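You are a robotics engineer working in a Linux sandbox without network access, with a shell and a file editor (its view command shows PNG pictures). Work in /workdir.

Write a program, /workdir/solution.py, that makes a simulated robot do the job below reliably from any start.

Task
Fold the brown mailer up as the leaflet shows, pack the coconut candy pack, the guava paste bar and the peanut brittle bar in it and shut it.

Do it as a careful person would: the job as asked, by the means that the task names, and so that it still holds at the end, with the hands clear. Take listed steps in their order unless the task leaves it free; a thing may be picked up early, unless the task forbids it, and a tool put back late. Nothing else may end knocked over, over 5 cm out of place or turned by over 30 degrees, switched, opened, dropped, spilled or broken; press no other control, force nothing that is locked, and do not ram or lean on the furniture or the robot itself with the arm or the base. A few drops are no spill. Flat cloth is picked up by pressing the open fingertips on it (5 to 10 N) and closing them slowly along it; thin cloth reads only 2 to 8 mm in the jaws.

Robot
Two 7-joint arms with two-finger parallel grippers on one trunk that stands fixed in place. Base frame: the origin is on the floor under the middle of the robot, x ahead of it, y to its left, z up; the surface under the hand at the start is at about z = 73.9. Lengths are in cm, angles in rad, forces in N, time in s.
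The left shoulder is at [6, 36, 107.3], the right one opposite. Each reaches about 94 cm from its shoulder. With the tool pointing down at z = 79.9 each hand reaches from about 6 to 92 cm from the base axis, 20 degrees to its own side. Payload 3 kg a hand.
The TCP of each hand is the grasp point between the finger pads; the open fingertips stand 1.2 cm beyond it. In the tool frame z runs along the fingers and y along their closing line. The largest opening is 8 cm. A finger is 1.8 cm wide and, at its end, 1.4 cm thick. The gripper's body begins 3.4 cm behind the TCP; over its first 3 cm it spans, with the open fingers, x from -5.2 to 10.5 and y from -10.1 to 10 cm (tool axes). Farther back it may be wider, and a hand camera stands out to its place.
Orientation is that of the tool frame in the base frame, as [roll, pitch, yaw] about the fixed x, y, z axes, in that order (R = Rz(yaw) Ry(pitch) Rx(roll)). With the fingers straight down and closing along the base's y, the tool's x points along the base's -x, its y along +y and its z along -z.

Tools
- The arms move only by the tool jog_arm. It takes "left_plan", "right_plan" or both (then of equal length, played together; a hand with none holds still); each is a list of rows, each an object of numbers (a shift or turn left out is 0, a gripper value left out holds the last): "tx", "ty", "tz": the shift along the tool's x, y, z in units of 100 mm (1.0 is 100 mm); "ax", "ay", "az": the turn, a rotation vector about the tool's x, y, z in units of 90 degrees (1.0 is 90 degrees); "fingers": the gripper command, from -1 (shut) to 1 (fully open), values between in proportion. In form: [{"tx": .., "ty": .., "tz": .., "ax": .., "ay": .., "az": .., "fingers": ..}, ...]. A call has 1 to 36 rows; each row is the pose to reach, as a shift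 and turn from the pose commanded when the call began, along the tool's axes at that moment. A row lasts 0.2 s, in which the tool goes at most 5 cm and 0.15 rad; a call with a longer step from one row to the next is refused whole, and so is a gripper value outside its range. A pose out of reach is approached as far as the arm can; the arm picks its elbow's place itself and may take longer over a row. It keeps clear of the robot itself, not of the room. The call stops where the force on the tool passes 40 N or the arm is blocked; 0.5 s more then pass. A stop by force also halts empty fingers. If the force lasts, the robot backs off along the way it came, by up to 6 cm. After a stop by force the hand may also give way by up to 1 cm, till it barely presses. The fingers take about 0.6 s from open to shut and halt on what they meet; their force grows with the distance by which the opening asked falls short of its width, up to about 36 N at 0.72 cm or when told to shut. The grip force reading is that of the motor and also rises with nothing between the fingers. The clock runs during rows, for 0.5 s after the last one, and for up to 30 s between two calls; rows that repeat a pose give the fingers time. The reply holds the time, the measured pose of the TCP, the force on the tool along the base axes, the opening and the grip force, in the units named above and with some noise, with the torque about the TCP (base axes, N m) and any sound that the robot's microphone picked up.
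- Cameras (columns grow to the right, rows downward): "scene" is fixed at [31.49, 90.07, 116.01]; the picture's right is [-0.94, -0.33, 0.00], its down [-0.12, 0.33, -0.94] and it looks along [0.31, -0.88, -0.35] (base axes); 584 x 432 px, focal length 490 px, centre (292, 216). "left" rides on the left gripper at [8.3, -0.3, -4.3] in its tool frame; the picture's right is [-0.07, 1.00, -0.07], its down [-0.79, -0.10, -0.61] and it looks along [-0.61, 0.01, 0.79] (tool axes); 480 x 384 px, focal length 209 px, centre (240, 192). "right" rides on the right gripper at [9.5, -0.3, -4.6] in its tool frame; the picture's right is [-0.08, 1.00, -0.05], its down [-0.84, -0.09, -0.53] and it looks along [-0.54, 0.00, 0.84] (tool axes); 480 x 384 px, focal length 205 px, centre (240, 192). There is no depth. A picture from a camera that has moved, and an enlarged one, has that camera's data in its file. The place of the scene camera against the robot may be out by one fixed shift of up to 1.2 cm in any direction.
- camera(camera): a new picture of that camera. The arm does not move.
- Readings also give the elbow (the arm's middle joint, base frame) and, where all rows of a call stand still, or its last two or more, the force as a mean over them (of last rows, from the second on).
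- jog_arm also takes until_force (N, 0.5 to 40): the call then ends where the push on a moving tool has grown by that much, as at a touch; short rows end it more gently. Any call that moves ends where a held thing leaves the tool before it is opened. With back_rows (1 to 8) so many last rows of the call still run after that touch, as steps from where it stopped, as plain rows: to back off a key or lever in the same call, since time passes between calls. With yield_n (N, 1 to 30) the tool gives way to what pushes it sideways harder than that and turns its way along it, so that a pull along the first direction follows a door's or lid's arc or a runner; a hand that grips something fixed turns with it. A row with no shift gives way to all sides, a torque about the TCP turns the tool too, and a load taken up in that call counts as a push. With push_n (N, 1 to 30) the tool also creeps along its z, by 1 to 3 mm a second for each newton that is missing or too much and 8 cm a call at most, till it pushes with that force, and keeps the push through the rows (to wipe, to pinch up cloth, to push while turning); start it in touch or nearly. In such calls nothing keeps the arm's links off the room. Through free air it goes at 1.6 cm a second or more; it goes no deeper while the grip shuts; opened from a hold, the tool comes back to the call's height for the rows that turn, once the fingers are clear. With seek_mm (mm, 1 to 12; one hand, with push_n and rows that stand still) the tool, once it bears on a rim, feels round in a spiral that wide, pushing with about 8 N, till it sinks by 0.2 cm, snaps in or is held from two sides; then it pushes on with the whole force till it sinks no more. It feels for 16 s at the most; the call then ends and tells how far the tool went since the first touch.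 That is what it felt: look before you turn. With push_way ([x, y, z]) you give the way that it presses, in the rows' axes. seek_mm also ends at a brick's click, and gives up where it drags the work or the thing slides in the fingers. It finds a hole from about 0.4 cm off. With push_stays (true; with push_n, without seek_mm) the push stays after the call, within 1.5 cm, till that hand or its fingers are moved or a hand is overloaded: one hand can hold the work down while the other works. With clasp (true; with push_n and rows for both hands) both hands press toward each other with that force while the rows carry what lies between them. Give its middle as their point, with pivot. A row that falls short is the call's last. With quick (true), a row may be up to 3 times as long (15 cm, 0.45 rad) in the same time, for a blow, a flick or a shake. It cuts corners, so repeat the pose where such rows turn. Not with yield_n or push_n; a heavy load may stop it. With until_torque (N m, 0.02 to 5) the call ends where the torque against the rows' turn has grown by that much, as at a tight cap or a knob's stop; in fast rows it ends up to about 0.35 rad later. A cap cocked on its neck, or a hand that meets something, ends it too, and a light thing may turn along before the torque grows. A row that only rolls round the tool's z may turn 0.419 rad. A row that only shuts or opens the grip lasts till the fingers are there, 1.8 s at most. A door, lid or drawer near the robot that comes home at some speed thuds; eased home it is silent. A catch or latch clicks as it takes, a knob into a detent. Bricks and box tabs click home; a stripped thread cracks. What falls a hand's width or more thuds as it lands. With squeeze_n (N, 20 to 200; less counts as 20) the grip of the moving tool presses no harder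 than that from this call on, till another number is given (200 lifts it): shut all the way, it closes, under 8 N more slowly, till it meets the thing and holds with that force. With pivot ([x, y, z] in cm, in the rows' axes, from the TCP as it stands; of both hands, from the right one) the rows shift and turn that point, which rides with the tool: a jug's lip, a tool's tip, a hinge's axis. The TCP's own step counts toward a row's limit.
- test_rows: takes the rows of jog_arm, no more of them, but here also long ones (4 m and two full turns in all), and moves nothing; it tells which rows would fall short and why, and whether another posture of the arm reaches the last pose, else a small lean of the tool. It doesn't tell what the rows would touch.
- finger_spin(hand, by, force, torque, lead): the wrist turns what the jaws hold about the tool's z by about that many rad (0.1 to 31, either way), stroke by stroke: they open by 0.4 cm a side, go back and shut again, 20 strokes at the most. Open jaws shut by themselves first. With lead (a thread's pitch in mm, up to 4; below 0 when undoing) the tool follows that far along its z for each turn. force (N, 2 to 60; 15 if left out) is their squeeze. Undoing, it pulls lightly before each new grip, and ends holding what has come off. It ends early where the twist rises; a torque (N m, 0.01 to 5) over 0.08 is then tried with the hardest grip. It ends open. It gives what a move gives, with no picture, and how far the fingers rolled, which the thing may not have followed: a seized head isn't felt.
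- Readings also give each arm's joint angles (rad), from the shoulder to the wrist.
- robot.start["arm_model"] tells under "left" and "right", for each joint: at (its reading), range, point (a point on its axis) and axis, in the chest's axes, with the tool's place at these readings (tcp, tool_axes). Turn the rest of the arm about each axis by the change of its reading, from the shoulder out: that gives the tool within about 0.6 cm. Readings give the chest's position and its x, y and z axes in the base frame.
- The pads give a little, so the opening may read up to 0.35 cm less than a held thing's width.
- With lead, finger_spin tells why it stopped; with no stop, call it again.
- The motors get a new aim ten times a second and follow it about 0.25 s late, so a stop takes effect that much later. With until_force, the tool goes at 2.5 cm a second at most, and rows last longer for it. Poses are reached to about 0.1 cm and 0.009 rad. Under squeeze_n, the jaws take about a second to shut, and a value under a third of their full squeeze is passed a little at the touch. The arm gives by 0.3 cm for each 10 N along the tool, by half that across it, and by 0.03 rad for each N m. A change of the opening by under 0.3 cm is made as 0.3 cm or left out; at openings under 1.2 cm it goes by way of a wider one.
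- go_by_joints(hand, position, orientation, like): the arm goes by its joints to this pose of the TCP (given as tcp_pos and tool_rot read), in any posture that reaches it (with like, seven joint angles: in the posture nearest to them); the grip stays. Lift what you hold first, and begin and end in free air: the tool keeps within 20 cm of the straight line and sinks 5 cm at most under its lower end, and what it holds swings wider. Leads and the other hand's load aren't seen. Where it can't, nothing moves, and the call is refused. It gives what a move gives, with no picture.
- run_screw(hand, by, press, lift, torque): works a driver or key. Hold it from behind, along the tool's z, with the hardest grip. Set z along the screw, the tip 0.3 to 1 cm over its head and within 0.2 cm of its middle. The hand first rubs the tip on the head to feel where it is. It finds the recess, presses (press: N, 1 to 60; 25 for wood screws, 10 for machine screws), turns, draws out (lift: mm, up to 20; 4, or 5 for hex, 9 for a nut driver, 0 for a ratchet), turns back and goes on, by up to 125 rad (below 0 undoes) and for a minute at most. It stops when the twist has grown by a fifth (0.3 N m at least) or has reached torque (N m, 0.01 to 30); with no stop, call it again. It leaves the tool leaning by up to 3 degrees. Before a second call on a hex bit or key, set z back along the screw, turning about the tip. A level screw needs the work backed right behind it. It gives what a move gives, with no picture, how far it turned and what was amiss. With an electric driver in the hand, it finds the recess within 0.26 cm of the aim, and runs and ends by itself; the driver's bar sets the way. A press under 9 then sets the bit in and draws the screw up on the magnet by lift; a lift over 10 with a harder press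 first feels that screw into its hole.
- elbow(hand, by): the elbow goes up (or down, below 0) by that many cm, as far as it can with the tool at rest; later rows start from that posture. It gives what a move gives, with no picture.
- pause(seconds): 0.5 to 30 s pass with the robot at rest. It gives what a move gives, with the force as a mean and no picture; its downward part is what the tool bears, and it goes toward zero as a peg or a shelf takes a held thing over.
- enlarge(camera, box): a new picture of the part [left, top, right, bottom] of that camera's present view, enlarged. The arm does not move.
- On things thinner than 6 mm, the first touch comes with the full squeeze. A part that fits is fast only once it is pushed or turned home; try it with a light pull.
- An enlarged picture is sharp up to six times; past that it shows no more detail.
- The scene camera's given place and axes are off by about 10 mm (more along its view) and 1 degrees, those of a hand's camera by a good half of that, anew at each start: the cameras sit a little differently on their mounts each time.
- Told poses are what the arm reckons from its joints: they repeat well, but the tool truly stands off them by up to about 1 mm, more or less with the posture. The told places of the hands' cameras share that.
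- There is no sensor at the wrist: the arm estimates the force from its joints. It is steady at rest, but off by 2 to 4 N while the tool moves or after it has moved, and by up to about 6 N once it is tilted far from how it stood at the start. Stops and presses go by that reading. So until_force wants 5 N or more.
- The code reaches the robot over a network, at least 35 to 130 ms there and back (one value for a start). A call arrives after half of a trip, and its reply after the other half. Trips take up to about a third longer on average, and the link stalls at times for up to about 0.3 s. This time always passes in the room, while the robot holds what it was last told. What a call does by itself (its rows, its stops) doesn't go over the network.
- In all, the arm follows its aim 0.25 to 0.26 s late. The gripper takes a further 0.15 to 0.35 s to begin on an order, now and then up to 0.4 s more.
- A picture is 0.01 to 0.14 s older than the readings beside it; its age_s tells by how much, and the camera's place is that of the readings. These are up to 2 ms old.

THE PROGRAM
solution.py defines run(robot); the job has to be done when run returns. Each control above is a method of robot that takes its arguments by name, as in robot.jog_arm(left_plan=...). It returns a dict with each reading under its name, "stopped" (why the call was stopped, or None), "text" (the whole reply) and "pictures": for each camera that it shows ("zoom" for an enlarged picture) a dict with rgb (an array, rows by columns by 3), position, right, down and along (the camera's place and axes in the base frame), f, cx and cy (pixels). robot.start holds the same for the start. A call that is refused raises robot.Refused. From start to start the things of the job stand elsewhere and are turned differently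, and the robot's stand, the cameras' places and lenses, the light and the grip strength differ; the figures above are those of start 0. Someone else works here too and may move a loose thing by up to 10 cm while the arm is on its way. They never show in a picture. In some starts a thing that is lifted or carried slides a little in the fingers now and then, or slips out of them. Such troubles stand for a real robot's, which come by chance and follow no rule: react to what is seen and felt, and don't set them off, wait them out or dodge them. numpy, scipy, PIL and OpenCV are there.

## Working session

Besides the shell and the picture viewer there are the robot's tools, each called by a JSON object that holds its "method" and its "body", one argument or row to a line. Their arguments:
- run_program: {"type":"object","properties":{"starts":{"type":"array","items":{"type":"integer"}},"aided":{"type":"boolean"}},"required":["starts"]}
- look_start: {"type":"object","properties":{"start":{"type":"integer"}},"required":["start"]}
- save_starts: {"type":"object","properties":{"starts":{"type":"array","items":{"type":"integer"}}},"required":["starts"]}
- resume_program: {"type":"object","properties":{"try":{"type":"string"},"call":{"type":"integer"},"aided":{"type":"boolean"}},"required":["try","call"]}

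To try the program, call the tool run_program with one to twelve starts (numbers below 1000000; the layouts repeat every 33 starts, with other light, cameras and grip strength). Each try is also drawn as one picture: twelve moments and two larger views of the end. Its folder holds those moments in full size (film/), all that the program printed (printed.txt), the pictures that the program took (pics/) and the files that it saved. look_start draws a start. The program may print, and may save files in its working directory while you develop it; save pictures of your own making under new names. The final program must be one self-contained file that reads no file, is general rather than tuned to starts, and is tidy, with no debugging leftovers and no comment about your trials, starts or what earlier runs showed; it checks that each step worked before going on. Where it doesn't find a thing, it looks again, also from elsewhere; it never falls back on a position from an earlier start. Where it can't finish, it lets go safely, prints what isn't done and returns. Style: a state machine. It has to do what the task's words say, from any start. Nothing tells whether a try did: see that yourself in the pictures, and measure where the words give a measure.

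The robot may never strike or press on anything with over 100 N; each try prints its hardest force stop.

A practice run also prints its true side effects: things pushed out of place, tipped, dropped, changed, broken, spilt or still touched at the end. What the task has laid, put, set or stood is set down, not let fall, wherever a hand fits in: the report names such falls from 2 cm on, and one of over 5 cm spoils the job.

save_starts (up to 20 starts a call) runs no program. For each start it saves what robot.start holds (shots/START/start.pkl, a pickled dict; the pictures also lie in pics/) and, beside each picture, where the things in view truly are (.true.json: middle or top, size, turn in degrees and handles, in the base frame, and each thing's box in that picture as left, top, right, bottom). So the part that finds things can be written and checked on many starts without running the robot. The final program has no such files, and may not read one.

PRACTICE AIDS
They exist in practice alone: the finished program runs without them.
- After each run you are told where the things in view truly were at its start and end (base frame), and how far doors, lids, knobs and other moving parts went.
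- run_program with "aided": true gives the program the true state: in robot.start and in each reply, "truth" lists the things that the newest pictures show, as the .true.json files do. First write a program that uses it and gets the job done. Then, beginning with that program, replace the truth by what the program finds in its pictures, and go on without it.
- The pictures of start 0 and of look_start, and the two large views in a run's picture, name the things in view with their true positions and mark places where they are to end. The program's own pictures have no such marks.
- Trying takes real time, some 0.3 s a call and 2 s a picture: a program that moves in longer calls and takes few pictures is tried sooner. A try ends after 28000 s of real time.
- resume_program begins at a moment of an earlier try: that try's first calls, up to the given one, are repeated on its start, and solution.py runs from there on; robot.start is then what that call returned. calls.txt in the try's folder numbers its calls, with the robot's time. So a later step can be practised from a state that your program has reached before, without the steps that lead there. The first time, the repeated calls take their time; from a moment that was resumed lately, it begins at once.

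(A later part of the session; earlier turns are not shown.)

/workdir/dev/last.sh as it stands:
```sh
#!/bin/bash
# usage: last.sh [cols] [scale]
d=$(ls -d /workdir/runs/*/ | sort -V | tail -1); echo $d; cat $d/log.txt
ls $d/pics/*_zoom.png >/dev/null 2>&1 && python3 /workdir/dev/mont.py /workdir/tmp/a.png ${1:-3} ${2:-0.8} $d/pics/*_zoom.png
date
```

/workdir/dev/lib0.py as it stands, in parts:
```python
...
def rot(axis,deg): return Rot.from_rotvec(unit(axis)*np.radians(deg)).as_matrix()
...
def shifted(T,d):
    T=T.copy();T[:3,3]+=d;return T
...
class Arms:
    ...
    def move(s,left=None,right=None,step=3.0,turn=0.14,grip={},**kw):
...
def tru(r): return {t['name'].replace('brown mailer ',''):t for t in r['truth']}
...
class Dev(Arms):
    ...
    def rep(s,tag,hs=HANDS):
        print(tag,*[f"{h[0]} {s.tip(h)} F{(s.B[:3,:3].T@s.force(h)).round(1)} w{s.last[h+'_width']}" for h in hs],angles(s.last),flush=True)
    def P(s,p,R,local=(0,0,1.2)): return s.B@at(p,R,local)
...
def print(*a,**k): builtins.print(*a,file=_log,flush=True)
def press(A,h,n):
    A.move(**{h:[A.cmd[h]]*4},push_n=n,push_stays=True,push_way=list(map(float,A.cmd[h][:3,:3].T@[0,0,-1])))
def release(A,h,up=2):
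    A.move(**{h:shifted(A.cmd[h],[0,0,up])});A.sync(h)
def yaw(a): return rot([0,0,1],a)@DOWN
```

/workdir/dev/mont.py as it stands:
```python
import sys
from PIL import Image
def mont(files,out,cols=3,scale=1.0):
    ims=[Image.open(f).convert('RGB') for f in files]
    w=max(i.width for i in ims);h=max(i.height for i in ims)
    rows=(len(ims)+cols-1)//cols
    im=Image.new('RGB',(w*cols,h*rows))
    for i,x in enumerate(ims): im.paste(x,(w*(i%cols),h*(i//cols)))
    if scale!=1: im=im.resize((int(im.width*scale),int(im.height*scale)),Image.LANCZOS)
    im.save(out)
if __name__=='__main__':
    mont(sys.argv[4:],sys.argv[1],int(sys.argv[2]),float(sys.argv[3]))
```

```bash
cd /workdir && bash dev/last.sh
```

```text
/workdir/runs/014_start23/
touch l [-14.3   19.51   2.99] F[ 1.8 -0.4 -0.6] w0.0 r [23.   19.48 -0.02] F[-0.6 -3.   9.4] w7.99  | [36.3, -12.8, 73.3] yaw -91.0 tilt 0
press l [-14.31  19.61   0.37] F[-1.8 -5.6 23.8] w0.0 r [23.02 19.39  1.99] F[-0.2 -0.7  1.2] w8.01  | [36.3, -12.8, 73.3] yaw -91.0 tilt 0
pre r [11.47 19.44  0.3 ] F[10.2  1.5  2.6] w8.01  | [36.3, -12.7, 73.3] yaw -92.0 tilt 0
up 20 r [11.06 19.47  1.97] F[11.  -0.9  3.6] w8.01 RLW=19 | [36.3, -12.7, 73.3] yaw -92.0 tilt 0
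up 30 r [10.61 19.47  2.81] F[ 9.7 -0.8  5. ] w8.01 RLW=30 | [36.3, -12.7, 73.3] yaw -92.0 tilt 0
off r [11.52 19.45  4.15] F[-1.6  0.4  0.5] w8.01 RLW=9 | [36.3, -12.7, 73.3] yaw -92.0 tilt 0
pre r [11.34 19.43  0.38] F[ 5.7 -0.8  2.3] w8.01 RLW=9 | [36.3, -12.7, 73.3] yaw -92.0 tilt 0
up 20 r [10.65 19.46  2.82] F[ 3.4 -1.1  4.6] w8.01 RLW=28 | [36.3, -12.8, 73.3] yaw -92.0 tilt 0
up 35 r [ 9.75 19.41  4.75] F[ 3.4 -3.5  0.1] w8.01 RLW=42 | [36.3, -12.7, 73.3] yaw -92.0 tilt 0
up 55 r [ 8.59 19.41  6.81] F[-0.5  0.7  0.8] w8.01 LBE=1 LOW=1 RLW=56 | [36.3, -12.8, 73.5] yaw -92.0 tilt 1
slide r [ 8.22 19.38  6.19] F[ 0.8 -2.5  1.2] w8.01 LBE=1 LOW=1 RLW=55 | [36.4, -12.8, 73.5] yaw -92.0 tilt 1
rel l [-14.29  19.51   1.18] F[ 2.1  2.  -0.3] w0.0 r [ 8.22 19.46  6.13] F[-0.5 -1.2 -0.4] w8.01 LBE=1 RLW=27 | [36.1, -11.0, 73.3] yaw -88.0 tilt 0
press l [-23.03   0.02   0.31] F[-0.3 -2.2 23.4] w8.01 r [ 8.24 19.42  6.16] F[-0.6 -0.2  2.1] w8.01 LBE=1 LFE=1 RLW=26 | [36.1, -11.0, 73.3] yaw -88.0 tilt 0
b 15 r [10.09 19.43  3.31] F[-0.9  0.7 -0.1] w8.01 LBE=1 LFE=1 RLW=26 | [36.1, -11.0, 73.3] yaw -88.0 tilt 0
b 90 r [ 4.89 19.36  5.15] F[-1.1 -1.8  1.4] w8.01 LBE=1 LFE=1 RLW=26 | [36.1, -11.0, 73.3] yaw -88.0 tilt 0
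b 35 r [ 9.4  19.45  4.88] F[-1.4 -0.5  0.4] w8.01 LBE=1 LFE=1 RLW=26 | [36.1, -11.0, 73.3] yaw -88.0 tilt 0
b 110 r [ 3.24 19.47  4.54] F[ 0.2 -0.1  0.3] w8.01 LBE=1 LFE=1 RLW=26 | [36.1, -11.0, 73.3] yaw -88.0 tilt 0
b 55 r [ 8.25 19.49  6.19] F[-1.9 -0.   1.3] w8.01 LBE=1 LFE=1 RLW=26 | [36.1, -11.0, 73.3] yaw -88.0 tilt 0
b 135 r [ 1.29 19.44  3.43] F[1.2 0.5 3.1] w8.01 LBE=1 LFE=1 RLW=26 | [36.1, -11.0, 73.3] yaw -88.0 tilt 0
b 60 r [ 7.87 19.47  6.43] F[2.  0.4 3.1] w8.01 LBE=1 LFE=1 RLW=26 | [36.1, -11.0, 73.3] yaw -88.0 tilt 0
later r [ 7.86 19.45  6.44] F[1.2 1.5 2.7] w8.01 LBE=1 LFE=1 RLW=26 | [36.1, -11.0, 73.3] yaw -88.0 tilt 0
later r [ 7.86 19.45  6.44] F[1.1 1.5 2.8] w8.01 LBE=1 LFE=1 RLW=26 | [36.1, -11.0, 73.3] yaw -88.0 tilt 0
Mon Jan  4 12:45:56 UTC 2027
```

```bash
cd /workdir && cat > dev/e6.py <<'E'
def run(robot):
    A=Dev(robot);P=A.P;Y=19.5
    release(A,'left',4)
    RL=rot([0,1,0],-12)@yaw(-90)
    A.move(left=P([-14,Y,3],RL),right=P([19,Y,10],yaw(90)),grip={'left':0,'right':0})
    A.move(left=P([-14,Y,1],RL));press(A,'left',25);A.rep('press')
    RR=yaw(90)
    def Q(a,L=5.2):
        t=np.radians(a)
        return P([8.7+L*np.cos(t)+.15*np.sin(t),Y,.15+L*np.sin(t)-.15*np.cos(t)],RR,(-.86 if a<=90 else .86 if a>180 else -.86,0,1.2))
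    A.move(right=[P([18,Y,1.5],RR),Q(15)])
    lo=15
    for hi in (70,90,110,130,150,165):
        A.move(right=[Q(a) for a in np.linspace(lo,hi,10)]);A.rep(f'to {hi}',['right'])
        if hi==90: A.last=robot.pause(seconds=10);A.rep('held',['right'])
        lo=hi-75 if hi>90 else 15
        A.move(right=[Q(a) for a in np.linspace(hi,lo,8)]);A.rep(f'   back {lo}',['right'])
    for i in range(2):
        A.last=robot.pause(seconds=20);A.rep('later',['right'])
E
cat dev/lib0.py dev/e6.py > solution.py
```

```text
(no output)
```

{"method": "resume_program", "body": {
  "try": "014_start23",
  "call": 31,
  "aided": true
}}

```text
start 23: the program ran to its end; ended at 163 s after 20 calls; force stops 0; side effects: sweets box right dust is still touched; sweets box left dust is still touched; picture: runs/015_start23/film.png
truly, at the start (base frame, cm): brown mailer middle [36.3, -12.8, 73.3], turned -91.0 degrees; coconut candy pack middle [77.0, -32.7, 74.0]; brown mailer inside top [36.7, -12.8, 73.5], turned -91.0 degrees; guava paste bar middle [44.4, 29.1, 74.0], turned -73.0 degrees; peanut brittle bar middle [50.1, -53.5, 73.9], turned -176.0 degrees; brown mailer right inner wall middle [35.7, -34.5, 73.3], turned to 0.0 degrees (shut 90.0, open 0.0); brown mailer right wall top middle [35.8, -30.5, 73.3], turned to 0.0 degrees (shut 90.0, open 0.0); brown mailer left back ear middle [45.8, -1.0, 73.3], turned to 0.0 degrees (shut 90.0, open 0.0); brown mailer left inner wall middle [36.8, 8.9, 73.3], turned to 0.0 degrees (shut 90.0, open 0.0); brown mailer left wall top middle [36.7, 4.9, 73.3], turned to 0.0 degrees (shut 90.0, open 0.0); brown mailer left lid wing middle [55.1, -1.7, 73.3], turned to 0.0 degrees (shut 90.0, open 0.0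); brown mailer right outer wall middle [35.9, -26.4, 73.3], turned to -0.0 degrees (shut 90.0, open 0.0); brown mailer left outer wall middle [36.6, 0.8, 73.3], turned to -0.0 degrees (shut 90.0, open 0.0); brown mailer right back ear middle [45.2, -25.0, 73.3], turned to 0.0 degrees (shut 90.0, open 0.0); brown mailer right front ear middle [26.7, -24.6, 73.3], turned to -0.0 degrees (shut 90.0, open 0.0); brown mailer back wall middle [45.7, -13.0, 73.3], turned to -0.0 degrees (shut 90.0, open 0.0)
truly, at the end (base frame, cm): brown mailer middle [36.3, -10.9, 73.3], turned -89.0 degrees; coconut candy pack middle [77.0, -32.7, 74.0]; brown mailer inside top [36.7, -10.9, 73.5], turned -89.0 degrees; guava paste bar middle [44.4, 29.1, 74.0], turned -73.0 degrees; peanut brittle bar middle [50.1, -53.5, 73.9], turned -176.0 degrees; brown mailer left lid wing middle [54.6, 1.1, 73.3], turned to -0.1 degrees (shut 90.0, open 0.0); brown mailer right lid wing middle [55.1, -19.0, 76.1], turned to 92.0 degrees (shut 90.0, open 0.0); brown mailer left back ear middle [45.2, 1.4, 73.4], turned to 1.1 degrees (shut 90.0, open 0.0); brown mailer lid middle [54.9, -10.4, 73.3], turned to -0.0 degrees (shut 90.0, open 0.0); brown mailer right back ear middle [45.9, -22.7, 73.3], turned to 0.0 degrees (shut 90.0, open 0.0); brown mailer tuck flap middle [63.8, -10.2, 73.3], turned to 0.1 degrees (shut 90.0, open 0.0); brown mailer back wall middle [45.7, -10.6, 73.3], turned to -0.0 degrees (shut 90.0, open 0.0); brown mailer left outer wall middle [35.9, 2.7, 73.3], turned to 0.4 degrees (shut 90.0, open 0.0); brown mailer left wall top middle [35.8, 6.8, 73.4], turned to -0.1 degrees (shut 90.0, open 0.0); brown mailer right outer wall middle [36.6, -24.5, 73.3], turned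 to 0.1 degrees (shut 90.0, open 0.0); brown mailer left inner wall middle [35.7, 10.8, 73.4], turned to 0.1 degrees (shut 90.0, open 0.0)
truly, parts that move: brown mailer right inner wall turns from 90 (shut) to 0 (open) degrees: 0 at the start, 0 to 0 on the way, 0 at the end; brown mailer right wall top turns from 90 (shut) to 0 (open) degrees: 0 at the start, -0.1 to 0 on the way, -0.1 at the end; brown mailer left back ear turns from 90 (shut) to 0 (open) degrees: 0 at the start, 0 to 1.2 on the way, 1.1 at the end; brown mailer left inner wall turns from 90 (shut) to 0 (open) degrees: 0 at the start, 0 to 0.4 on the way, 0.1 at the end; brown mailer left wall top turns from 90 (shut) to 0 (open) degrees: 0 at the start, -0.1 to 0.6 on the way, -0.1 at the end; brown mailer left lid wing turns from 90 (shut) to 0 (open) degrees: 0 at the start, -0.3 to 0.8 on the way, -0.1 at the end; brown mailer right outer wall turns from 90 (shut) to 0 (open) degrees: -0 at the start, -0 to 0.5 on the way, 0.1 at the end; brown mailer left outer wall turns from 90 (shut) to 0 (open) degrees: -0 at the start, -0 to 1 on the way, 0.4 at the end
```

```bash
cd /workdir && bash dev/last.sh
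```

```text
/workdir/runs/015_start23/
press l [-13.92  19.56   0.38] F[-4.1 -7.5 24.3] w0.0 r [18.97 19.49  9.99] F[-1.  -1.5  1.7] w0.0 LBE=1 RLW=26 | [36.2, -11.0, 73.3] yaw -88.0 tilt 0
to 70 r [11.46 19.49  4.99] F[ 1.3 -1.4  1.7] w0.0 LBE=1 LLW=1 LOW=1 RLW=74 | [36.2, -10.8, 73.5] yaw -89.0 tilt 1
   back 15 r [15.33 19.52  1.64] F[15.3 -2.2 12. ] w0.0 LBE=1 RLW=31 | [36.3, -10.9, 73.3] yaw -88.0 tilt 0
to 90 r [ 9.71 19.44  5.37] F[1.  0.3 0.1] w0.0 LBE=1 LOW=1 RLW=90 | [36.3, -10.9, 73.4] yaw -88.0 tilt 1
held r [ 9.72 19.45  5.37] F[0.7 0.3 0. ] w0.0 LBE=1 LOW=1 RLW=90 | [36.3, -10.9, 73.4] yaw -88.0 tilt 1
   back 15 r [14.58 19.47  1.31] F[ 0.8 -0.   0.7] w0.0 LBE=1 RLW=52 | [36.3, -10.9, 73.3] yaw -88.0 tilt 0
to 110 r [ 7.93 19.45  5.1 ] F[ 0.1 -1.4  0.9] w0.0 LBE=1 RLW=111 | [36.3, -10.9, 73.3] yaw -88.0 tilt 0
   back 35 r [13.86 19.44  2.97] F[-0.1 -0.1  1.4] w0.0 LBE=1 RLW=56 | [36.3, -10.9, 73.3] yaw -88.0 tilt 0
to 130 r [ 6.31 19.49  4.25] F[-0.3 -0.4  0.8] w0.0 LBE=1 RLW=130 | [36.3, -10.9, 73.3] yaw -88.0 tilt 0
   back 55 r [12.59 19.45  4.31] F[-0.1 -1.   1.8] w0.0 LBE=1 RLW=66 | [36.3, -10.9, 73.3] yaw -88.0 tilt 0
to 150 r [ 5.13 19.49  2.88] F[-0.8 -2.   3.5] w0.0 LBE=1 RLW=150 | [36.3, -10.9, 73.3] yaw -88.0 tilt 0
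   back 75 r [11.08 19.44  5.13] F[-0.7 -1.1  1.3] w0.0 LBE=1 RLW=79 | [36.3, -10.9, 73.3] yaw -88.0 tilt 0
to 165 r [ 4.55 19.43  1.66] F[-1.1  0.2  2.5] w0.0 LBE=1 RLW=165 | [36.3, -10.9, 73.3] yaw -88.0 tilt 0
   back 90 r [ 9.69 19.42  5.32] F[-0.9  0.   1.9] w0.0 LBE=1 RLW=91 | [36.3, -10.9, 73.3] yaw -88.0 tilt 0
later r [ 9.66 19.43  5.33] F[-1.  -0.1  2.2] w0.0 LBE=1 RLW=92 | [36.3, -10.9, 73.3] yaw -89.0 tilt 0
later r [ 9.66 19.43  5.33] F[-1.1 -0.1  2.1] w0.0 LBE=1 RLW=92 | [36.3, -10.9, 73.3] yaw -89.0 tilt 0
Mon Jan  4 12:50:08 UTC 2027
```

```bash
cd /workdir && cat > dev/e6.py <<'E'
def run(robot):
    A=Dev(robot);P=A.P;Y=19.5
    release(A,'left',4)
    RL=rot([0,1,0],-12)@yaw(-90)
    A.move(left=P([-14,Y,3],RL),right=P([21,Y,10],yaw(90)),grip={'left':0,'right':0})
    A.move(left=P([-14,Y,1],RL));A.move(left=P([-14,Y,-.3],RL));A.rep('press')
    RR=yaw(90)
    def Q(a,L=5.2,s=1):
        t=np.radians(a)
        return P([8.7+L*np.cos(t)+.15*s*np.sin(t),Y,.15+L*np.sin(t)-.15*s*np.cos(t)],RR,(-.86*s,0,1.2))
    def w(t): A.last=robot.pause(seconds=t)
    def rep(tag): print(tag,A.last['t'],tru(A.last)['right lid wing']['now'],A.last.get('right_mean force'),A.last['right_torque'])
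    A.move(right=[P([18,Y,1.5],RR),Q(20,7)])
    lo=20
    for hi,t in ((90,.5),(90,2),(90,6),(90,20),(90,30),(140,.5),(140,2),(140,6),(140,20),(170,10)):
        A.move(right=[Q(a,5.2 if a>50 else 6.5) for a in np.linspace(lo,hi,6)]);w(t);rep(f'to {hi} hold {t}')
        lo=hi-80 if hi>90 else 30
        A.move(right=[Q(a,5.2 if a>50 else 6.5) for a in np.linspace(hi,lo,4)]);rep(f'   back {lo}')
    w(5);rep('later')
    A.move(right=[shifted(A.cmd['right'],[0,0,4]),shifted(Q(130,s=-1),[0,0,5]),Q(130,s=-1)]);rep('inside')
    for lo,t in ((90,5),(70,5),(50,5),(30,.5),(30,10),(3,10)):
        A.move(right=[Q(a,s=-1) for a in np.linspace(130,lo,8)]);w(t);rep(f'rev {lo} hold {t}')
        A.move(right=[Q(a,s=-1) for a in np.linspace(lo,130,6)]);rep('   free')
    A.move(right=[shifted(A.cmd['right'],[0,0,5]),P([18,Y,9],RR),P([18,Y,1.5],RR)]+[Q(a,5.2 if a>50 else 6.5) for a in np.linspace(20,90,6)])
    for i in range(3): w(4);rep('at 90')
    A.move(left=P([-14,Y,1.5],RL))
    for i in range(3): w(4);rep('let go')
E
cat dev/lib0.py dev/e6.py > solution.py
```

```text
(no output)
```

{"method": "resume_program", "body": {
  "try": "014_start23",
  "call": 31,
  "aided": true
}}

```text
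start 23: the program crashed; ended at 81 s after 4 calls; force stops 1, the hardest at 43 N; side effects: none; picture: runs/016_start23/film.png
truly, at the start (base frame, cm): brown mailer middle [36.3, -12.8, 73.3], turned -91.0 degrees; coconut candy pack middle [77.0, -32.7, 74.0]; brown mailer inside top [36.7, -12.8, 73.5], turned -91.0 degrees; guava paste bar middle [44.4, 29.1, 74.0], turned -73.0 degrees; peanut brittle bar middle [50.1, -53.5, 73.9], turned -176.0 degrees; brown mailer right inner wall middle [35.7, -34.5, 73.3], turned to 0.0 degrees (shut 90.0, open 0.0); brown mailer right wall top middle [35.8, -30.5, 73.3], turned to 0.0 degrees (shut 90.0, open 0.0); brown mailer left back ear middle [45.8, -1.0, 73.3], turned to 0.0 degrees (shut 90.0, open 0.0); brown mailer left inner wall middle [36.8, 8.9, 73.3], turned to 0.0 degrees (shut 90.0, open 0.0); brown mailer left wall top middle [36.7, 4.9, 73.3], turned to 0.0 degrees (shut 90.0, open 0.0); brown mailer left lid wing middle [55.1, -1.7, 73.3], turned to 0.0 degrees (shut 90.0, open 0.0); brown mailer right outer wall middle [35.9, -26.4, 73.3], turned to -0.0 degrees (shut 90.0, open 0.0); brown mailer left outer wall middle [36.6, 0.8, 73.3], turned to -0.0 degrees (shut 90.0, open 0.0); brown mailer right back ear middle [45.2, -25.0, 73.3], turned to 0.0 degrees (shut 90.0, open 0.0); brown mailer right front ear middle [26.7, -24.6, 73.3], turned to -0.0 degrees (shut 90.0, open 0.0); brown mailer back wall middle [45.7, -13.0, 73.3], turned to -0.0 degrees (shut 90.0, open 0.0)
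truly, at the end (base frame, cm): brown mailer middle [36.1, -11.0, 73.3], turned -88.0 degrees; coconut candy pack middle [77.0, -32.7, 74.0]; brown mailer inside top [36.5, -11.0, 73.5], turned -88.0 degrees; guava paste bar middle [44.4, 29.1, 74.0], turned -73.0 degrees; peanut brittle bar middle [50.1, -53.5, 73.9], turned -176.0 degrees; brown mailer left lid wing middle [54.3, 1.1, 73.3], turned to -0.0 degrees (shut 90.0, open 0.0); brown mailer left back ear middle [45.0, 1.3, 73.3], turned to 0.7 degrees (shut 90.0, open 0.0); brown mailer right lid wing middle [55.0, -21.6, 74.6], turned to 26.4 degrees (shut 90.0, open 0.0); brown mailer lid middle [54.7, -10.4, 73.3], turned to 0.0 degrees (shut 90.0, open 0.0); brown mailer tuck flap middle [63.6, -10.1, 73.3], turned to 0.1 degrees (shut 90.0, open 0.0); brown mailer back wall middle [45.5, -10.7, 73.3], turned to -0.0 degrees (shut 90.0, open 0.0); brown mailer right back ear middle [45.7, -22.7, 73.3], turned to 0.0 degrees (shut 90.0, open 0.0); brown mailer left outer wall middle [35.7, 2.6, 73.3], turned to 0.0 degrees (shut 90.0, open 0.0); brown mailer left wall top middle [35.6, 6.7, 73.3], turned to -0.1 degrees (shut 90.0, open 0.0); brown mailer left inner wall middle [35.4, 10.7, 73.3], turned to 0.1 degrees (shut 90.0, open 0.0); brown mailer right inner wall middle [36.7, -32.7, 73.4], turned to -0.1 degrees (shut 90.0, open 0.0)
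truly, parts that move: brown mailer right inner wall turns from 90 (shut) to 0 (open) degrees: 0 at the start, -0.1 to 0 on the way, -0.1 at the end; brown mailer right wall top turns from 90 (shut) to 0 (open) degrees: 0 at the start, -0.1 to 0 on the way, -0.1 at the end; brown mailer left back ear turns from 90 (shut) to 0 (open) degrees: 0 at the start, 0 to 0.7 on the way, 0.7 at the end; brown mailer left inner wall turns from 90 (shut) to 0 (open) degrees: 0 at the start, 0 to 0.2 on the way, 0.1 at the end; brown mailer left wall top turns from 90 (shut) to 0 (open) degrees: 0 at the start, -0.1 to 0 on the way, -0.1 at the end; brown mailer left lid wing turns from 90 (shut) to 0 (open) degrees: 0 at the start, 0 to 0.5 on the way, -0 at the end; brown mailer right outer wall turns from 90 (shut) to 0 (open) degrees: -0 at the start, -0 to 0.5 on the way, 0.5 at the end; brown mailer left outer wall turns from 90 (shut) to 0 (open) degrees: -0 at the start, -0 to -0 on the way, 0 at the end
Traceback (most recent call last):
  File "solution.py", line 94, in run
    A.move(left=P([-14,Y,1],RL));A.move(left=P([-14,Y,-.3],RL));A.rep('press')
                                 ~~~~~~^^^^^^^^^^^^^^^^^^^^^^^^
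  File "solution.py", line 53, in move
    if 'until_force' not in kw and 'push_n' not in kw: raise RuntimeError('stopped')
                                                       ^^^^^^^^^^^^^^^^^^^^^^^^^^^^^
RuntimeError: stopped
```

```bash
cd /workdir && bash dev/last.sh
```

```text
/workdir/runs/016_start23/
   EXTRA {'stops so far': '1, the hardest at 43 N', 'stopped in row 1 (left hand)': 'the force on the tool passed its limit at 43 N (the readings are from after the stop); the commanded pose is now the measured one'}
   STOP stopped in row 1 (left hand): the force on the tool passed its limit at 43 N (the readings are from after the stop); the commanded pose is now the measured one []
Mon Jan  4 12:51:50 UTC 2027
```

```bash
cd /workdir && sed -i "s/A.move(left=P(\[-14,Y,-.3\],RL));/press(A,'left',20);/" dev/e6.py; cat dev/lib0.py dev/e6.py > solution.py
```

```text
(no output)
```

{"method": "resume_program", "body": {
  "try": "014_start23",
  "call": 31,
  "aided": true
}}

```text
start 23: the program ran to its end; ended at 321 s after 63 calls; force stops 0; side effects: sweets box right dust is still touched; picture: runs/017_start23/film.png
truly, at the start (base frame, cm): brown mailer middle [36.3, -12.8, 73.3], turned -91.0 degrees; coconut candy pack middle [77.0, -32.7, 74.0]; brown mailer inside top [36.7, -12.8, 73.5], turned -91.0 degrees; guava paste bar middle [44.4, 29.1, 74.0], turned -73.0 degrees; peanut brittle bar middle [50.1, -53.5, 73.9], turned -176.0 degrees; brown mailer right inner wall middle [35.7, -34.5, 73.3], turned to 0.0 degrees (shut 90.0, open 0.0); brown mailer right wall top middle [35.8, -30.5, 73.3], turned to 0.0 degrees (shut 90.0, open 0.0); brown mailer left back ear middle [45.8, -1.0, 73.3], turned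 to 0.0 degrees (shut 90.0, open 0.0); brown mailer left inner wall middle [36.8, 8.9, 73.3], turned to 0.0 degrees (shut 90.0, open 0.0); brown mailer left wall top middle [36.7, 4.9, 73.3], turned to 0.0 degrees (shut 90.0, open 0.0); brown mailer left lid wing middle [55.1, -1.7, 73.3], turned to 0.0 degrees (shut 90.0, open 0.0); brown mailer right outer wall middle [35.9, -26.4, 73.3], turned to -0.0 degrees (shut 90.0, open 0.0); brown mailer left outer wall middle [36.6, 0.8, 73.3], turned to -0.0 degrees (shut 90.0, open 0.0); brown mailer right back ear middle [45.2, -25.0, 73.3], turned to 0.0 degrees (shut 90.0, open 0.0); brown mailer right front ear middle [26.7, -24.6, 73.3], turned to -0.0 degrees (shut 90.0, open 0.0); brown mailer back wall middle [45.7, -13.0, 73.3], turned to -0.0 degrees (shut 90.0, open 0.0)
truly, at the end (base frame, cm): brown mailer middle [35.8, -9.9, 73.3], turned -84.0 degrees; coconut candy pack middle [77.0, -32.7, 74.0]; brown mailer inside top [36.2, -9.9, 73.5], turned -84.0 degrees; guava paste bar middle [44.4, 29.1, 74.0], turned -73.0 degrees; peanut brittle bar middle [50.1, -53.5, 73.9], turned -176.0 degrees; brown mailer left lid wing middle [53.2, 3.3, 73.3], turned to 0.0 degrees (shut 90.0, open 0.0); brown mailer right lid wing middle [55.2, -17.7, 76.0], turned to 71.0 degrees (shut 90.0, open 0.0); brown mailer left back ear middle [43.9, 2.9, 73.3], turned to 0.8 degrees (shut 90.0, open 0.0); brown mailer right back ear middle [46.2, -21.0, 73.3], turned to 0.0 degrees (shut 90.0, open 0.0); brown mailer lid middle [54.4, -8.1, 73.3], turned to 0.0 degrees (shut 90.0, open 0.0); brown mailer tuck flap middle [63.2, -7.3, 73.3], turned to 0.1 degrees (shut 90.0, open 0.0); brown mailer back wall middle [45.2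, -9.0, 73.3], turned to -0.0 degrees (shut 90.0, open 0.0); brown mailer right outer wall middle [37.1, -23.5, 73.3], turned to 0.1 degrees (shut 90.0, open 0.0); brown mailer left outer wall middle [34.5, 3.6, 73.3], turned to 0.0 degrees (shut 90.0, open 0.0); brown mailer right wall top middle [37.5, -27.5, 73.3], turned to -0.1 degrees (shut 90.0, open 0.0); brown mailer left wall top middle [34.1, 7.7, 73.3], turned to -0.1 degrees (shut 90.0, open 0.0)
truly, parts that move: brown mailer right inner wall turns from 90 (shut) to 0 (open) degrees: 0 at the start, -0.1 to 0 on the way, -0 at the end; brown mailer right wall top turns from 90 (shut) to 0 (open) degrees: 0 at the start, -0.1 to 0 on the way, -0.1 at the end; brown mailer left back ear turns from 90 (shut) to 0 (open) degrees: 0 at the start, 0 to 0.8 on the way, 0.8 at the end; brown mailer left inner wall turns from 90 (shut) to 0 (open) degrees: 0 at the start, 0 to 0.2 on the way, 0.1 at the end; brown mailer left wall top turns from 90 (shut) to 0 (open) degrees: 0 at the start, -0.1 to 0 on the way, -0.1 at the end; brown mailer left lid wing turns from 90 (shut) to 0 (open) degrees: 0 at the start, -0.1 to 0.5 on the way, 0 at the end; brown mailer right outer wall turns from 90 (shut) to 0 (open) degrees: -0 at the start, -0 to 0.5 on the way, 0.1 at the end; brown mailer left outer wall turns from 90 (shut) to 0 (open) degrees: -0 at the start, -0 to 0.5 on the way, 0 at the end
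```

```bash
cd /workdir && bash dev/last.sh
```

```text
/workdir/runs/017_start23/
press l [-13.97  19.5    0.42] F[-3.6 -6.5 19.8] w0.0 r [20.98 19.48  9.99] F[-0.1 -1.9  1.7] w0.0 LBE=1 RLW=26 | [36.1, -11.0, 73.3] yaw -88.0 tilt 0
to 90 hold 0.5 86.0 91.6 [-0.91, -0.08, 2.63] [-0.2, -0.18, -0.01]
   back 30 87.5 47.1 None [-0.18, -0.11, -0.17]
to 90 hold 2 91.9 92.1 [0.19, -2.11, 2.01] [-0.07, -0.13, -0.14]
   back 30 93.3 51.4 None [0.08, 0.2, -0.05]
to 90 hold 6 101.6 92.1 [-0.42, 0.44, -0.36] [-0.17, -0.13, 0.05]
   back 30 103.0 53.1 None [0.07, -0.01, 0.01]
to 90 hold 20 125.4 92.5 [3.0, -1.52, 1.92] [-0.09, 0.2, -0.01]
   back 30 126.7 53.6 None [0.03, -0.08, -0.01]
to 90 hold 30 159.2 92.2 [-0.88, -0.46, 1.88] [-0.12, -0.18, -0.18]
   back 30 160.6 53.6 None [-0.16, -0.23, -0.12]
to 140 hold 0.5 163.5 141.0 [-1.3, 0.61, 1.48] [-0.27, -0.25, -0.18]
   back 60 164.8 75.1 None [-0.19, -0.01, -0.03]
to 140 hold 2 169.2 141.2 [-0.78, 0.1, 2.13] [-0.1, -0.13, -0.08]
   back 60 170.5 81.0 None [-0.06, 0.07, -0.04]
to 140 hold 6 178.9 141.2 [1.54, -1.12, 1.72] [-0.04, 0.13, 0.01]
   back 60 180.2 83.7 None [-0.25, 0.28, -0.15]
to 140 hold 20 202.6 141.2 [-1.47, 0.76, 1.14] [-0.31, -0.18, 0.0]
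   back 60 203.9 84.0 None [-0.11, -0.38, -0.18]
to 170 hold 10 216.4 170.1 [-0.17, -0.22, 2.06] [-0.06, 0.0, -0.16]
   back 90 218.6 102.0 None [-0.36, -0.17, -0.11]
later 224.2 102.0 [-1.59, 1.9, 1.03] [-0.36, -0.21, -0.11]
inside 226.7 102.0 None [-0.19, -0.02, -0.14]
rev 90 hold 5 234.4 90.7 [0.11, -0.07, 2.53] [-0.09, -0.08, -0.2]
   free 236.2 90.7 None [-0.24, -0.24, -0.08]
rev 70 hold 5 244.0 71.6 [-0.62, -0.35, 1.88] [-0.07, -0.11, -0.08]
   free 245.7 82.1 None [-0.06, -0.01, -0.13]
rev 50 hold 5 253.5 51.7 [0.25, -0.02, 2.25] [-0.03, 0.03, -0.14]
   free 255.2 77.3 None [-0.14, -0.21, -0.18]
rev 30 hold 0.5 258.5 31.6 [-0.32, 0.78, 2.73] [-0.09, -0.07, -0.09]
   free 260.4 60.8 None [-0.08, -0.17, -0.04]
rev 30 hold 10 273.2 31.1 [0.25, 0.92, 2.62] [-0.22, 0.04, -0.07]
   free 274.9 55.8 None [-0.12, -0.16, -0.17]
rev 3 hold 10 287.7 2.9 [0.59, 1.09, 2.22] [-0.39, 0.15, 0.01]
   free 289.5 27.3 None [-0.21, -0.21, -0.08]
at 90 297.8 92.7 [1.37, 1.24, 2.24] [-0.25, 0.11, -0.05]
at 90 302.4 92.7 [1.33, 1.2, 2.23] [-0.24, 0.11, -0.05]
at 90 306.9 92.7 [1.34, 1.15, 2.25] [-0.26, 0.11, -0.05]
let go 312.3 71.0 [0.48, 1.93, 2.25] [-0.28, 0.03, -0.05]
let go 316.8 71.0 [0.5, 1.92, 2.21] [-0.28, 0.03, -0.06]
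let go 321.4 71.0 [0.5, 1.93, 2.23] [-0.27, 0.04, -0.06]
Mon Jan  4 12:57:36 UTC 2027
```

```bash
cd /workdir && ls . dev runs | head -100 && cat dev/lib0.py && cat dev/e6.py && cat dev/last.sh
```

```text
.:
dev
pics
runs
shots
solution.py
start0
tmp

dev:
blankposes.pkl
e1.py
e2.py
e3.py
e4.py
e5.py
e6.py
geo.py
last.sh
lib0.py
mont.py
rect.py
tru.py

runs:
003_start1
004_start27
005_start27
006_start27
007_start27
008_start27
009_start27
010_start27
011_start27
012_start27
013_start23
014_start23
015_start23
016_start23
017_start23
import numpy as np, pickle, json, time
from scipy.spatial.transform import Rotation as Rot, Slerp
np.set_printoptions(precision=2,suppress=True,linewidth=200)
HANDS=('left','right')
def unit(v):
    v=np.asarray(v,float); return v/np.linalg.norm(v)
def pose(p,R):
    T=np.eye(4);T[:3,:3]=R;T[:3,3]=p;return T
def rot(axis,deg): return Rot.from_rotvec(unit(axis)*np.radians(deg)).as_matrix()
def frame(z,x):
    z=unit(z);x=np.asarray(x,float);x=unit(x-z*(x@z));return np.column_stack([x,np.cross(z,x),z])
def blend(A,B,s):
    r=Rot.from_matrix(A[:3,:3].T@B[:3,:3]).as_rotvec()
    return pose(A[:3,3]*(1-s)+B[:3,3]*s,A[:3,:3]@Rot.from_rotvec(r*s).as_matrix())
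def gap(A,B): return np.linalg.norm(A[:3,3]-B[:3,3]),Rot.from_matrix(A[:3,:3].T@B[:3,:3]).magnitude()
def shifted(T,d):
    T=T.copy();T[:3,3]+=d;return T
def at(p,R,local=(0,0,1.2)):
    return pose(np.asarray(p,float)-R@np.asarray(local,float),R)
class Arms:
    def __init__(s,robot):
        s.robot=robot; s.last=robot.start
        if 'left_tcp_pos' not in s.last: s.last=robot.pause(seconds=0.5)
        s.cmd={h:s.meas(h) for h in HANDS}
    def meas(s,h): return pose(s.last[h+'_tcp_pos'],Rot.from_euler('xyz',s.last[h+'_tool_rot']).as_matrix())
    def force(s,h): return np.array(s.last[h+'_ft_force'])
    def rows(s,h,path,grip=None):
        I=np.linalg.inv(s.cmd[h]);out=[]
        for T in path:
            D=I@T;r=Rot.from_matrix(D[:3,:3]).as_rotvec()/(np.pi/2)
            d=dict(zip(('tx','ty','tz','ax','ay','az'),map(float,[*D[:3,3]/10,*r])))
            if grip is not None:d['fingers']=float(np.clip(grip/4-1,-1,1))
            out.append(d)
        return out
    def move(s,left=None,right=None,step=3.0,turn=0.14,grip={},**kw):
        way={h:([w] if isinstance(w,np.ndarray) else list(w)) for h,w in (('left',left),('right',right)) if w is not None}
        n=max(len(w) for w in way.values())
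        way={h:[s.cmd[h]]+w+[w[-1]]*(n-len(w)) for h,w in way.items()}
        path={h:[] for h in way}
        for i in range(n):
            k=max(max(int(np.ceil(d/step-1e-6)),int(np.ceil(a/turn-1e-6)),1) for d,a in (gap(w[i],w[i+1]) for w in way.values()))
            for h,w in way.items(): path[h]+=[blend(w[i],w[i+1],(j+1)/k) for j in range(k)]
        N=len(next(iter(path.values())))
        for i in range(0,N,36):
            s.last=r=s.robot.jog_arm(**{h+'_plan':s.rows(h,p[i:i+36],grip.get(h)) for h,p in path.items()},**kw)
            extra={k:v for k,v in r.items() if k not in('text','truth','pictures','t','stopped') and not k.startswith(('left_','right_','chest')) and 'joints allow' not in k}
            if extra: print('   EXTRA',extra)
            for h,p in path.items(): s.cmd[h]=p[i:i+36][-1]
            far=[h for h in path if gap(s.cmd[h],s.meas(h))[0]>1.5 or gap(s.cmd[h],s.meas(h))[1]>0.1]
            if r['stopped'] or far or 'push_n' in kw:
                if r['stopped'] or far: 
                    print('   STOP',r['stopped'],far)
                    if 'until_force' not in kw and 'push_n' not in kw: raise RuntimeError('stopped')
                for h in path: s.cmd[h]=s.meas(h)
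                return False
        return True
    def sync(s,*hs):
        for h in hs or HANDS: s.cmd[h]=s.meas(h)
    def grip(s,**g):
        return s.move(**{h:s.cmd[h] for h in g},grip=g)
def tru(r): return {t['name'].replace('brown mailer ',''):t for t in r['truth']}
def boxframe(r):
    m=tru(r)['brown mailer']
    return pose([m['centre'][0],m['centre'][1],m['foot_top_z'][0]],rot([0,0,1],m['yaw']))
def ab(n): return ''.join(w[0] for w in n.split()).upper() if n!='lid' else 'lid'
def angles(r):
    T=tru(r);m=T.get('brown mailer',{})
    return ' '.join(f"{ab(n)}={t['now']:.0f}" for n,t in sorted(T.items()) if abs(t.get('now',0))>.6)+f" | {m.get('centre')} yaw {m.get('yaw')} tilt {m.get('tilt')}"
class Dev(Arms):
    def __init__(s,robot,B=None):
        super().__init__(robot); s.B=boxframe(s.last) if B is None else B
    def tip(s,h): return (np.linalg.inv(s.B)@s.meas(h)@[0,0,1.2,1])[:3]
    def rep(s,tag,hs=HANDS):
        print(tag,*[f"{h[0]} {s.tip(h)} F{(s.B[:3,:3].T@s.force(h)).round(1)} w{s.last[h+'_width']}" for h in hs],angles(s.last),flush=True)
    def P(s,p,R,local=(0,0,1.2)): return s.B@at(p,R,local)
    def snap(s,c=(0,3,5),r=22,cam='scene'):
        if not hasattr(s,'sc'): s.sc=(s.robot.start['pictures'].get('scene') or s.robot.camera(camera='scene')['pictures']['scene'])
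        p=s.sc;d=(s.B@[*c,1])[:3]-p['position'];z=d@p['along'];u=d@p['right']/z*p['f']+p['cx'];v=d@p['down']/z*p['f']+p['cy'];k=r/z*p['f']
        return s.robot.enlarge(camera='scene',box=[int(max(0,u-k)),int(max(0,v-k*.74)),int(min(584,u+k)),int(min(432,v+k*.74))])
DOWN=frame([0,0,-1],[0,-1,0])
import builtins
_log=open('log.txt','w')
def print(*a,**k): builtins.print(*a,file=_log,flush=True)
def press(A,h,n):
    A.move(**{h:[A.cmd[h]]*4},push_n=n,push_stays=True,push_way=list(map(float,A.cmd[h][:3,:3].T@[0,0,-1])))
def release(A,h,up=2):
    A.move(**{h:shifted(A.cmd[h],[0,0,up])});A.sync(h)
def yaw(a): return rot([0,0,1],a)@DOWN
def run(robot):
    A=Dev(robot);P=A.P;Y=19.5
    release(A,'left',4)
    RL=rot([0,1,0],-12)@yaw(-90)
    A.move(left=P([-14,Y,3],RL),right=P([21,Y,10],yaw(90)),grip={'left':0,'right':0})
    A.move(left=P([-14,Y,1],RL));press(A,'left',20);A.rep('press')
    RR=yaw(90)
    def Q(a,L=5.2,s=1):
        t=np.radians(a)
        return P([8.7+L*np.cos(t)+.15*s*np.sin(t),Y,.15+L*np.sin(t)-.15*s*np.cos(t)],RR,(-.86*s,0,1.2))
    def w(t): A.last=robot.pause(seconds=t)
    def rep(tag): print(tag,A.last['t'],tru(A.last)['right lid wing']['now'],A.last.get('right_mean force'),A.last['right_torque'])
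    A.move(right=[P([18,Y,1.5],RR),Q(20,7)])
    lo=20
    for hi,t in ((90,.5),(90,2),(90,6),(90,20),(90,30),(140,.5),(140,2),(140,6),(140,20),(170,10)):
        A.move(right=[Q(a,5.2 if a>50 else 6.5) for a in np.linspace(lo,hi,6)]);w(t);rep(f'to {hi} hold {t}')
        lo=hi-80 if hi>90 else 30
        A.move(right=[Q(a,5.2 if a>50 else 6.5) for a in np.linspace(hi,lo,4)]);rep(f'   back {lo}')
    w(5);rep('later')
    A.move(right=[shifted(A.cmd['right'],[0,0,4]),shifted(Q(130,s=-1),[0,0,5]),Q(130,s=-1)]);rep('inside')
    for lo,t in ((90,5),(70,5),(50,5),(30,.5),(30,10),(3,10)):
        A.move(right=[Q(a,s=-1) for a in np.linspace(130,lo,8)]);w(t);rep(f'rev {lo} hold {t}')
        A.move(right=[Q(a,s=-1) for a in np.linspace(lo,130,6)]);rep('   free')
    A.move(right=[shifted(A.cmd['right'],[0,0,5]),P([18,Y,9],RR),P([18,Y,1.5],RR)]+[Q(a,5.2 if a>50 else 6.5) for a in np.linspace(20,90,6)])
    for i in range(3): w(4);rep('at 90')
    A.move(left=P([-14,Y,1.5],RL))
    for i in range(3): w(4);rep('let go')
#!/bin/bash
# usage: last.sh [cols] [scale]
d=$(ls -d /workdir/runs/*/ | sort -V | tail -1); echo $d; cat $d/log.txt
ls $d/pics/*_zoom.png >/dev/null 2>&1 && python3 /workdir/dev/mont.py /workdir/tmp/a.png ${1:-3} ${2:-0.8} $d/pics/*_zoom.png
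date
```

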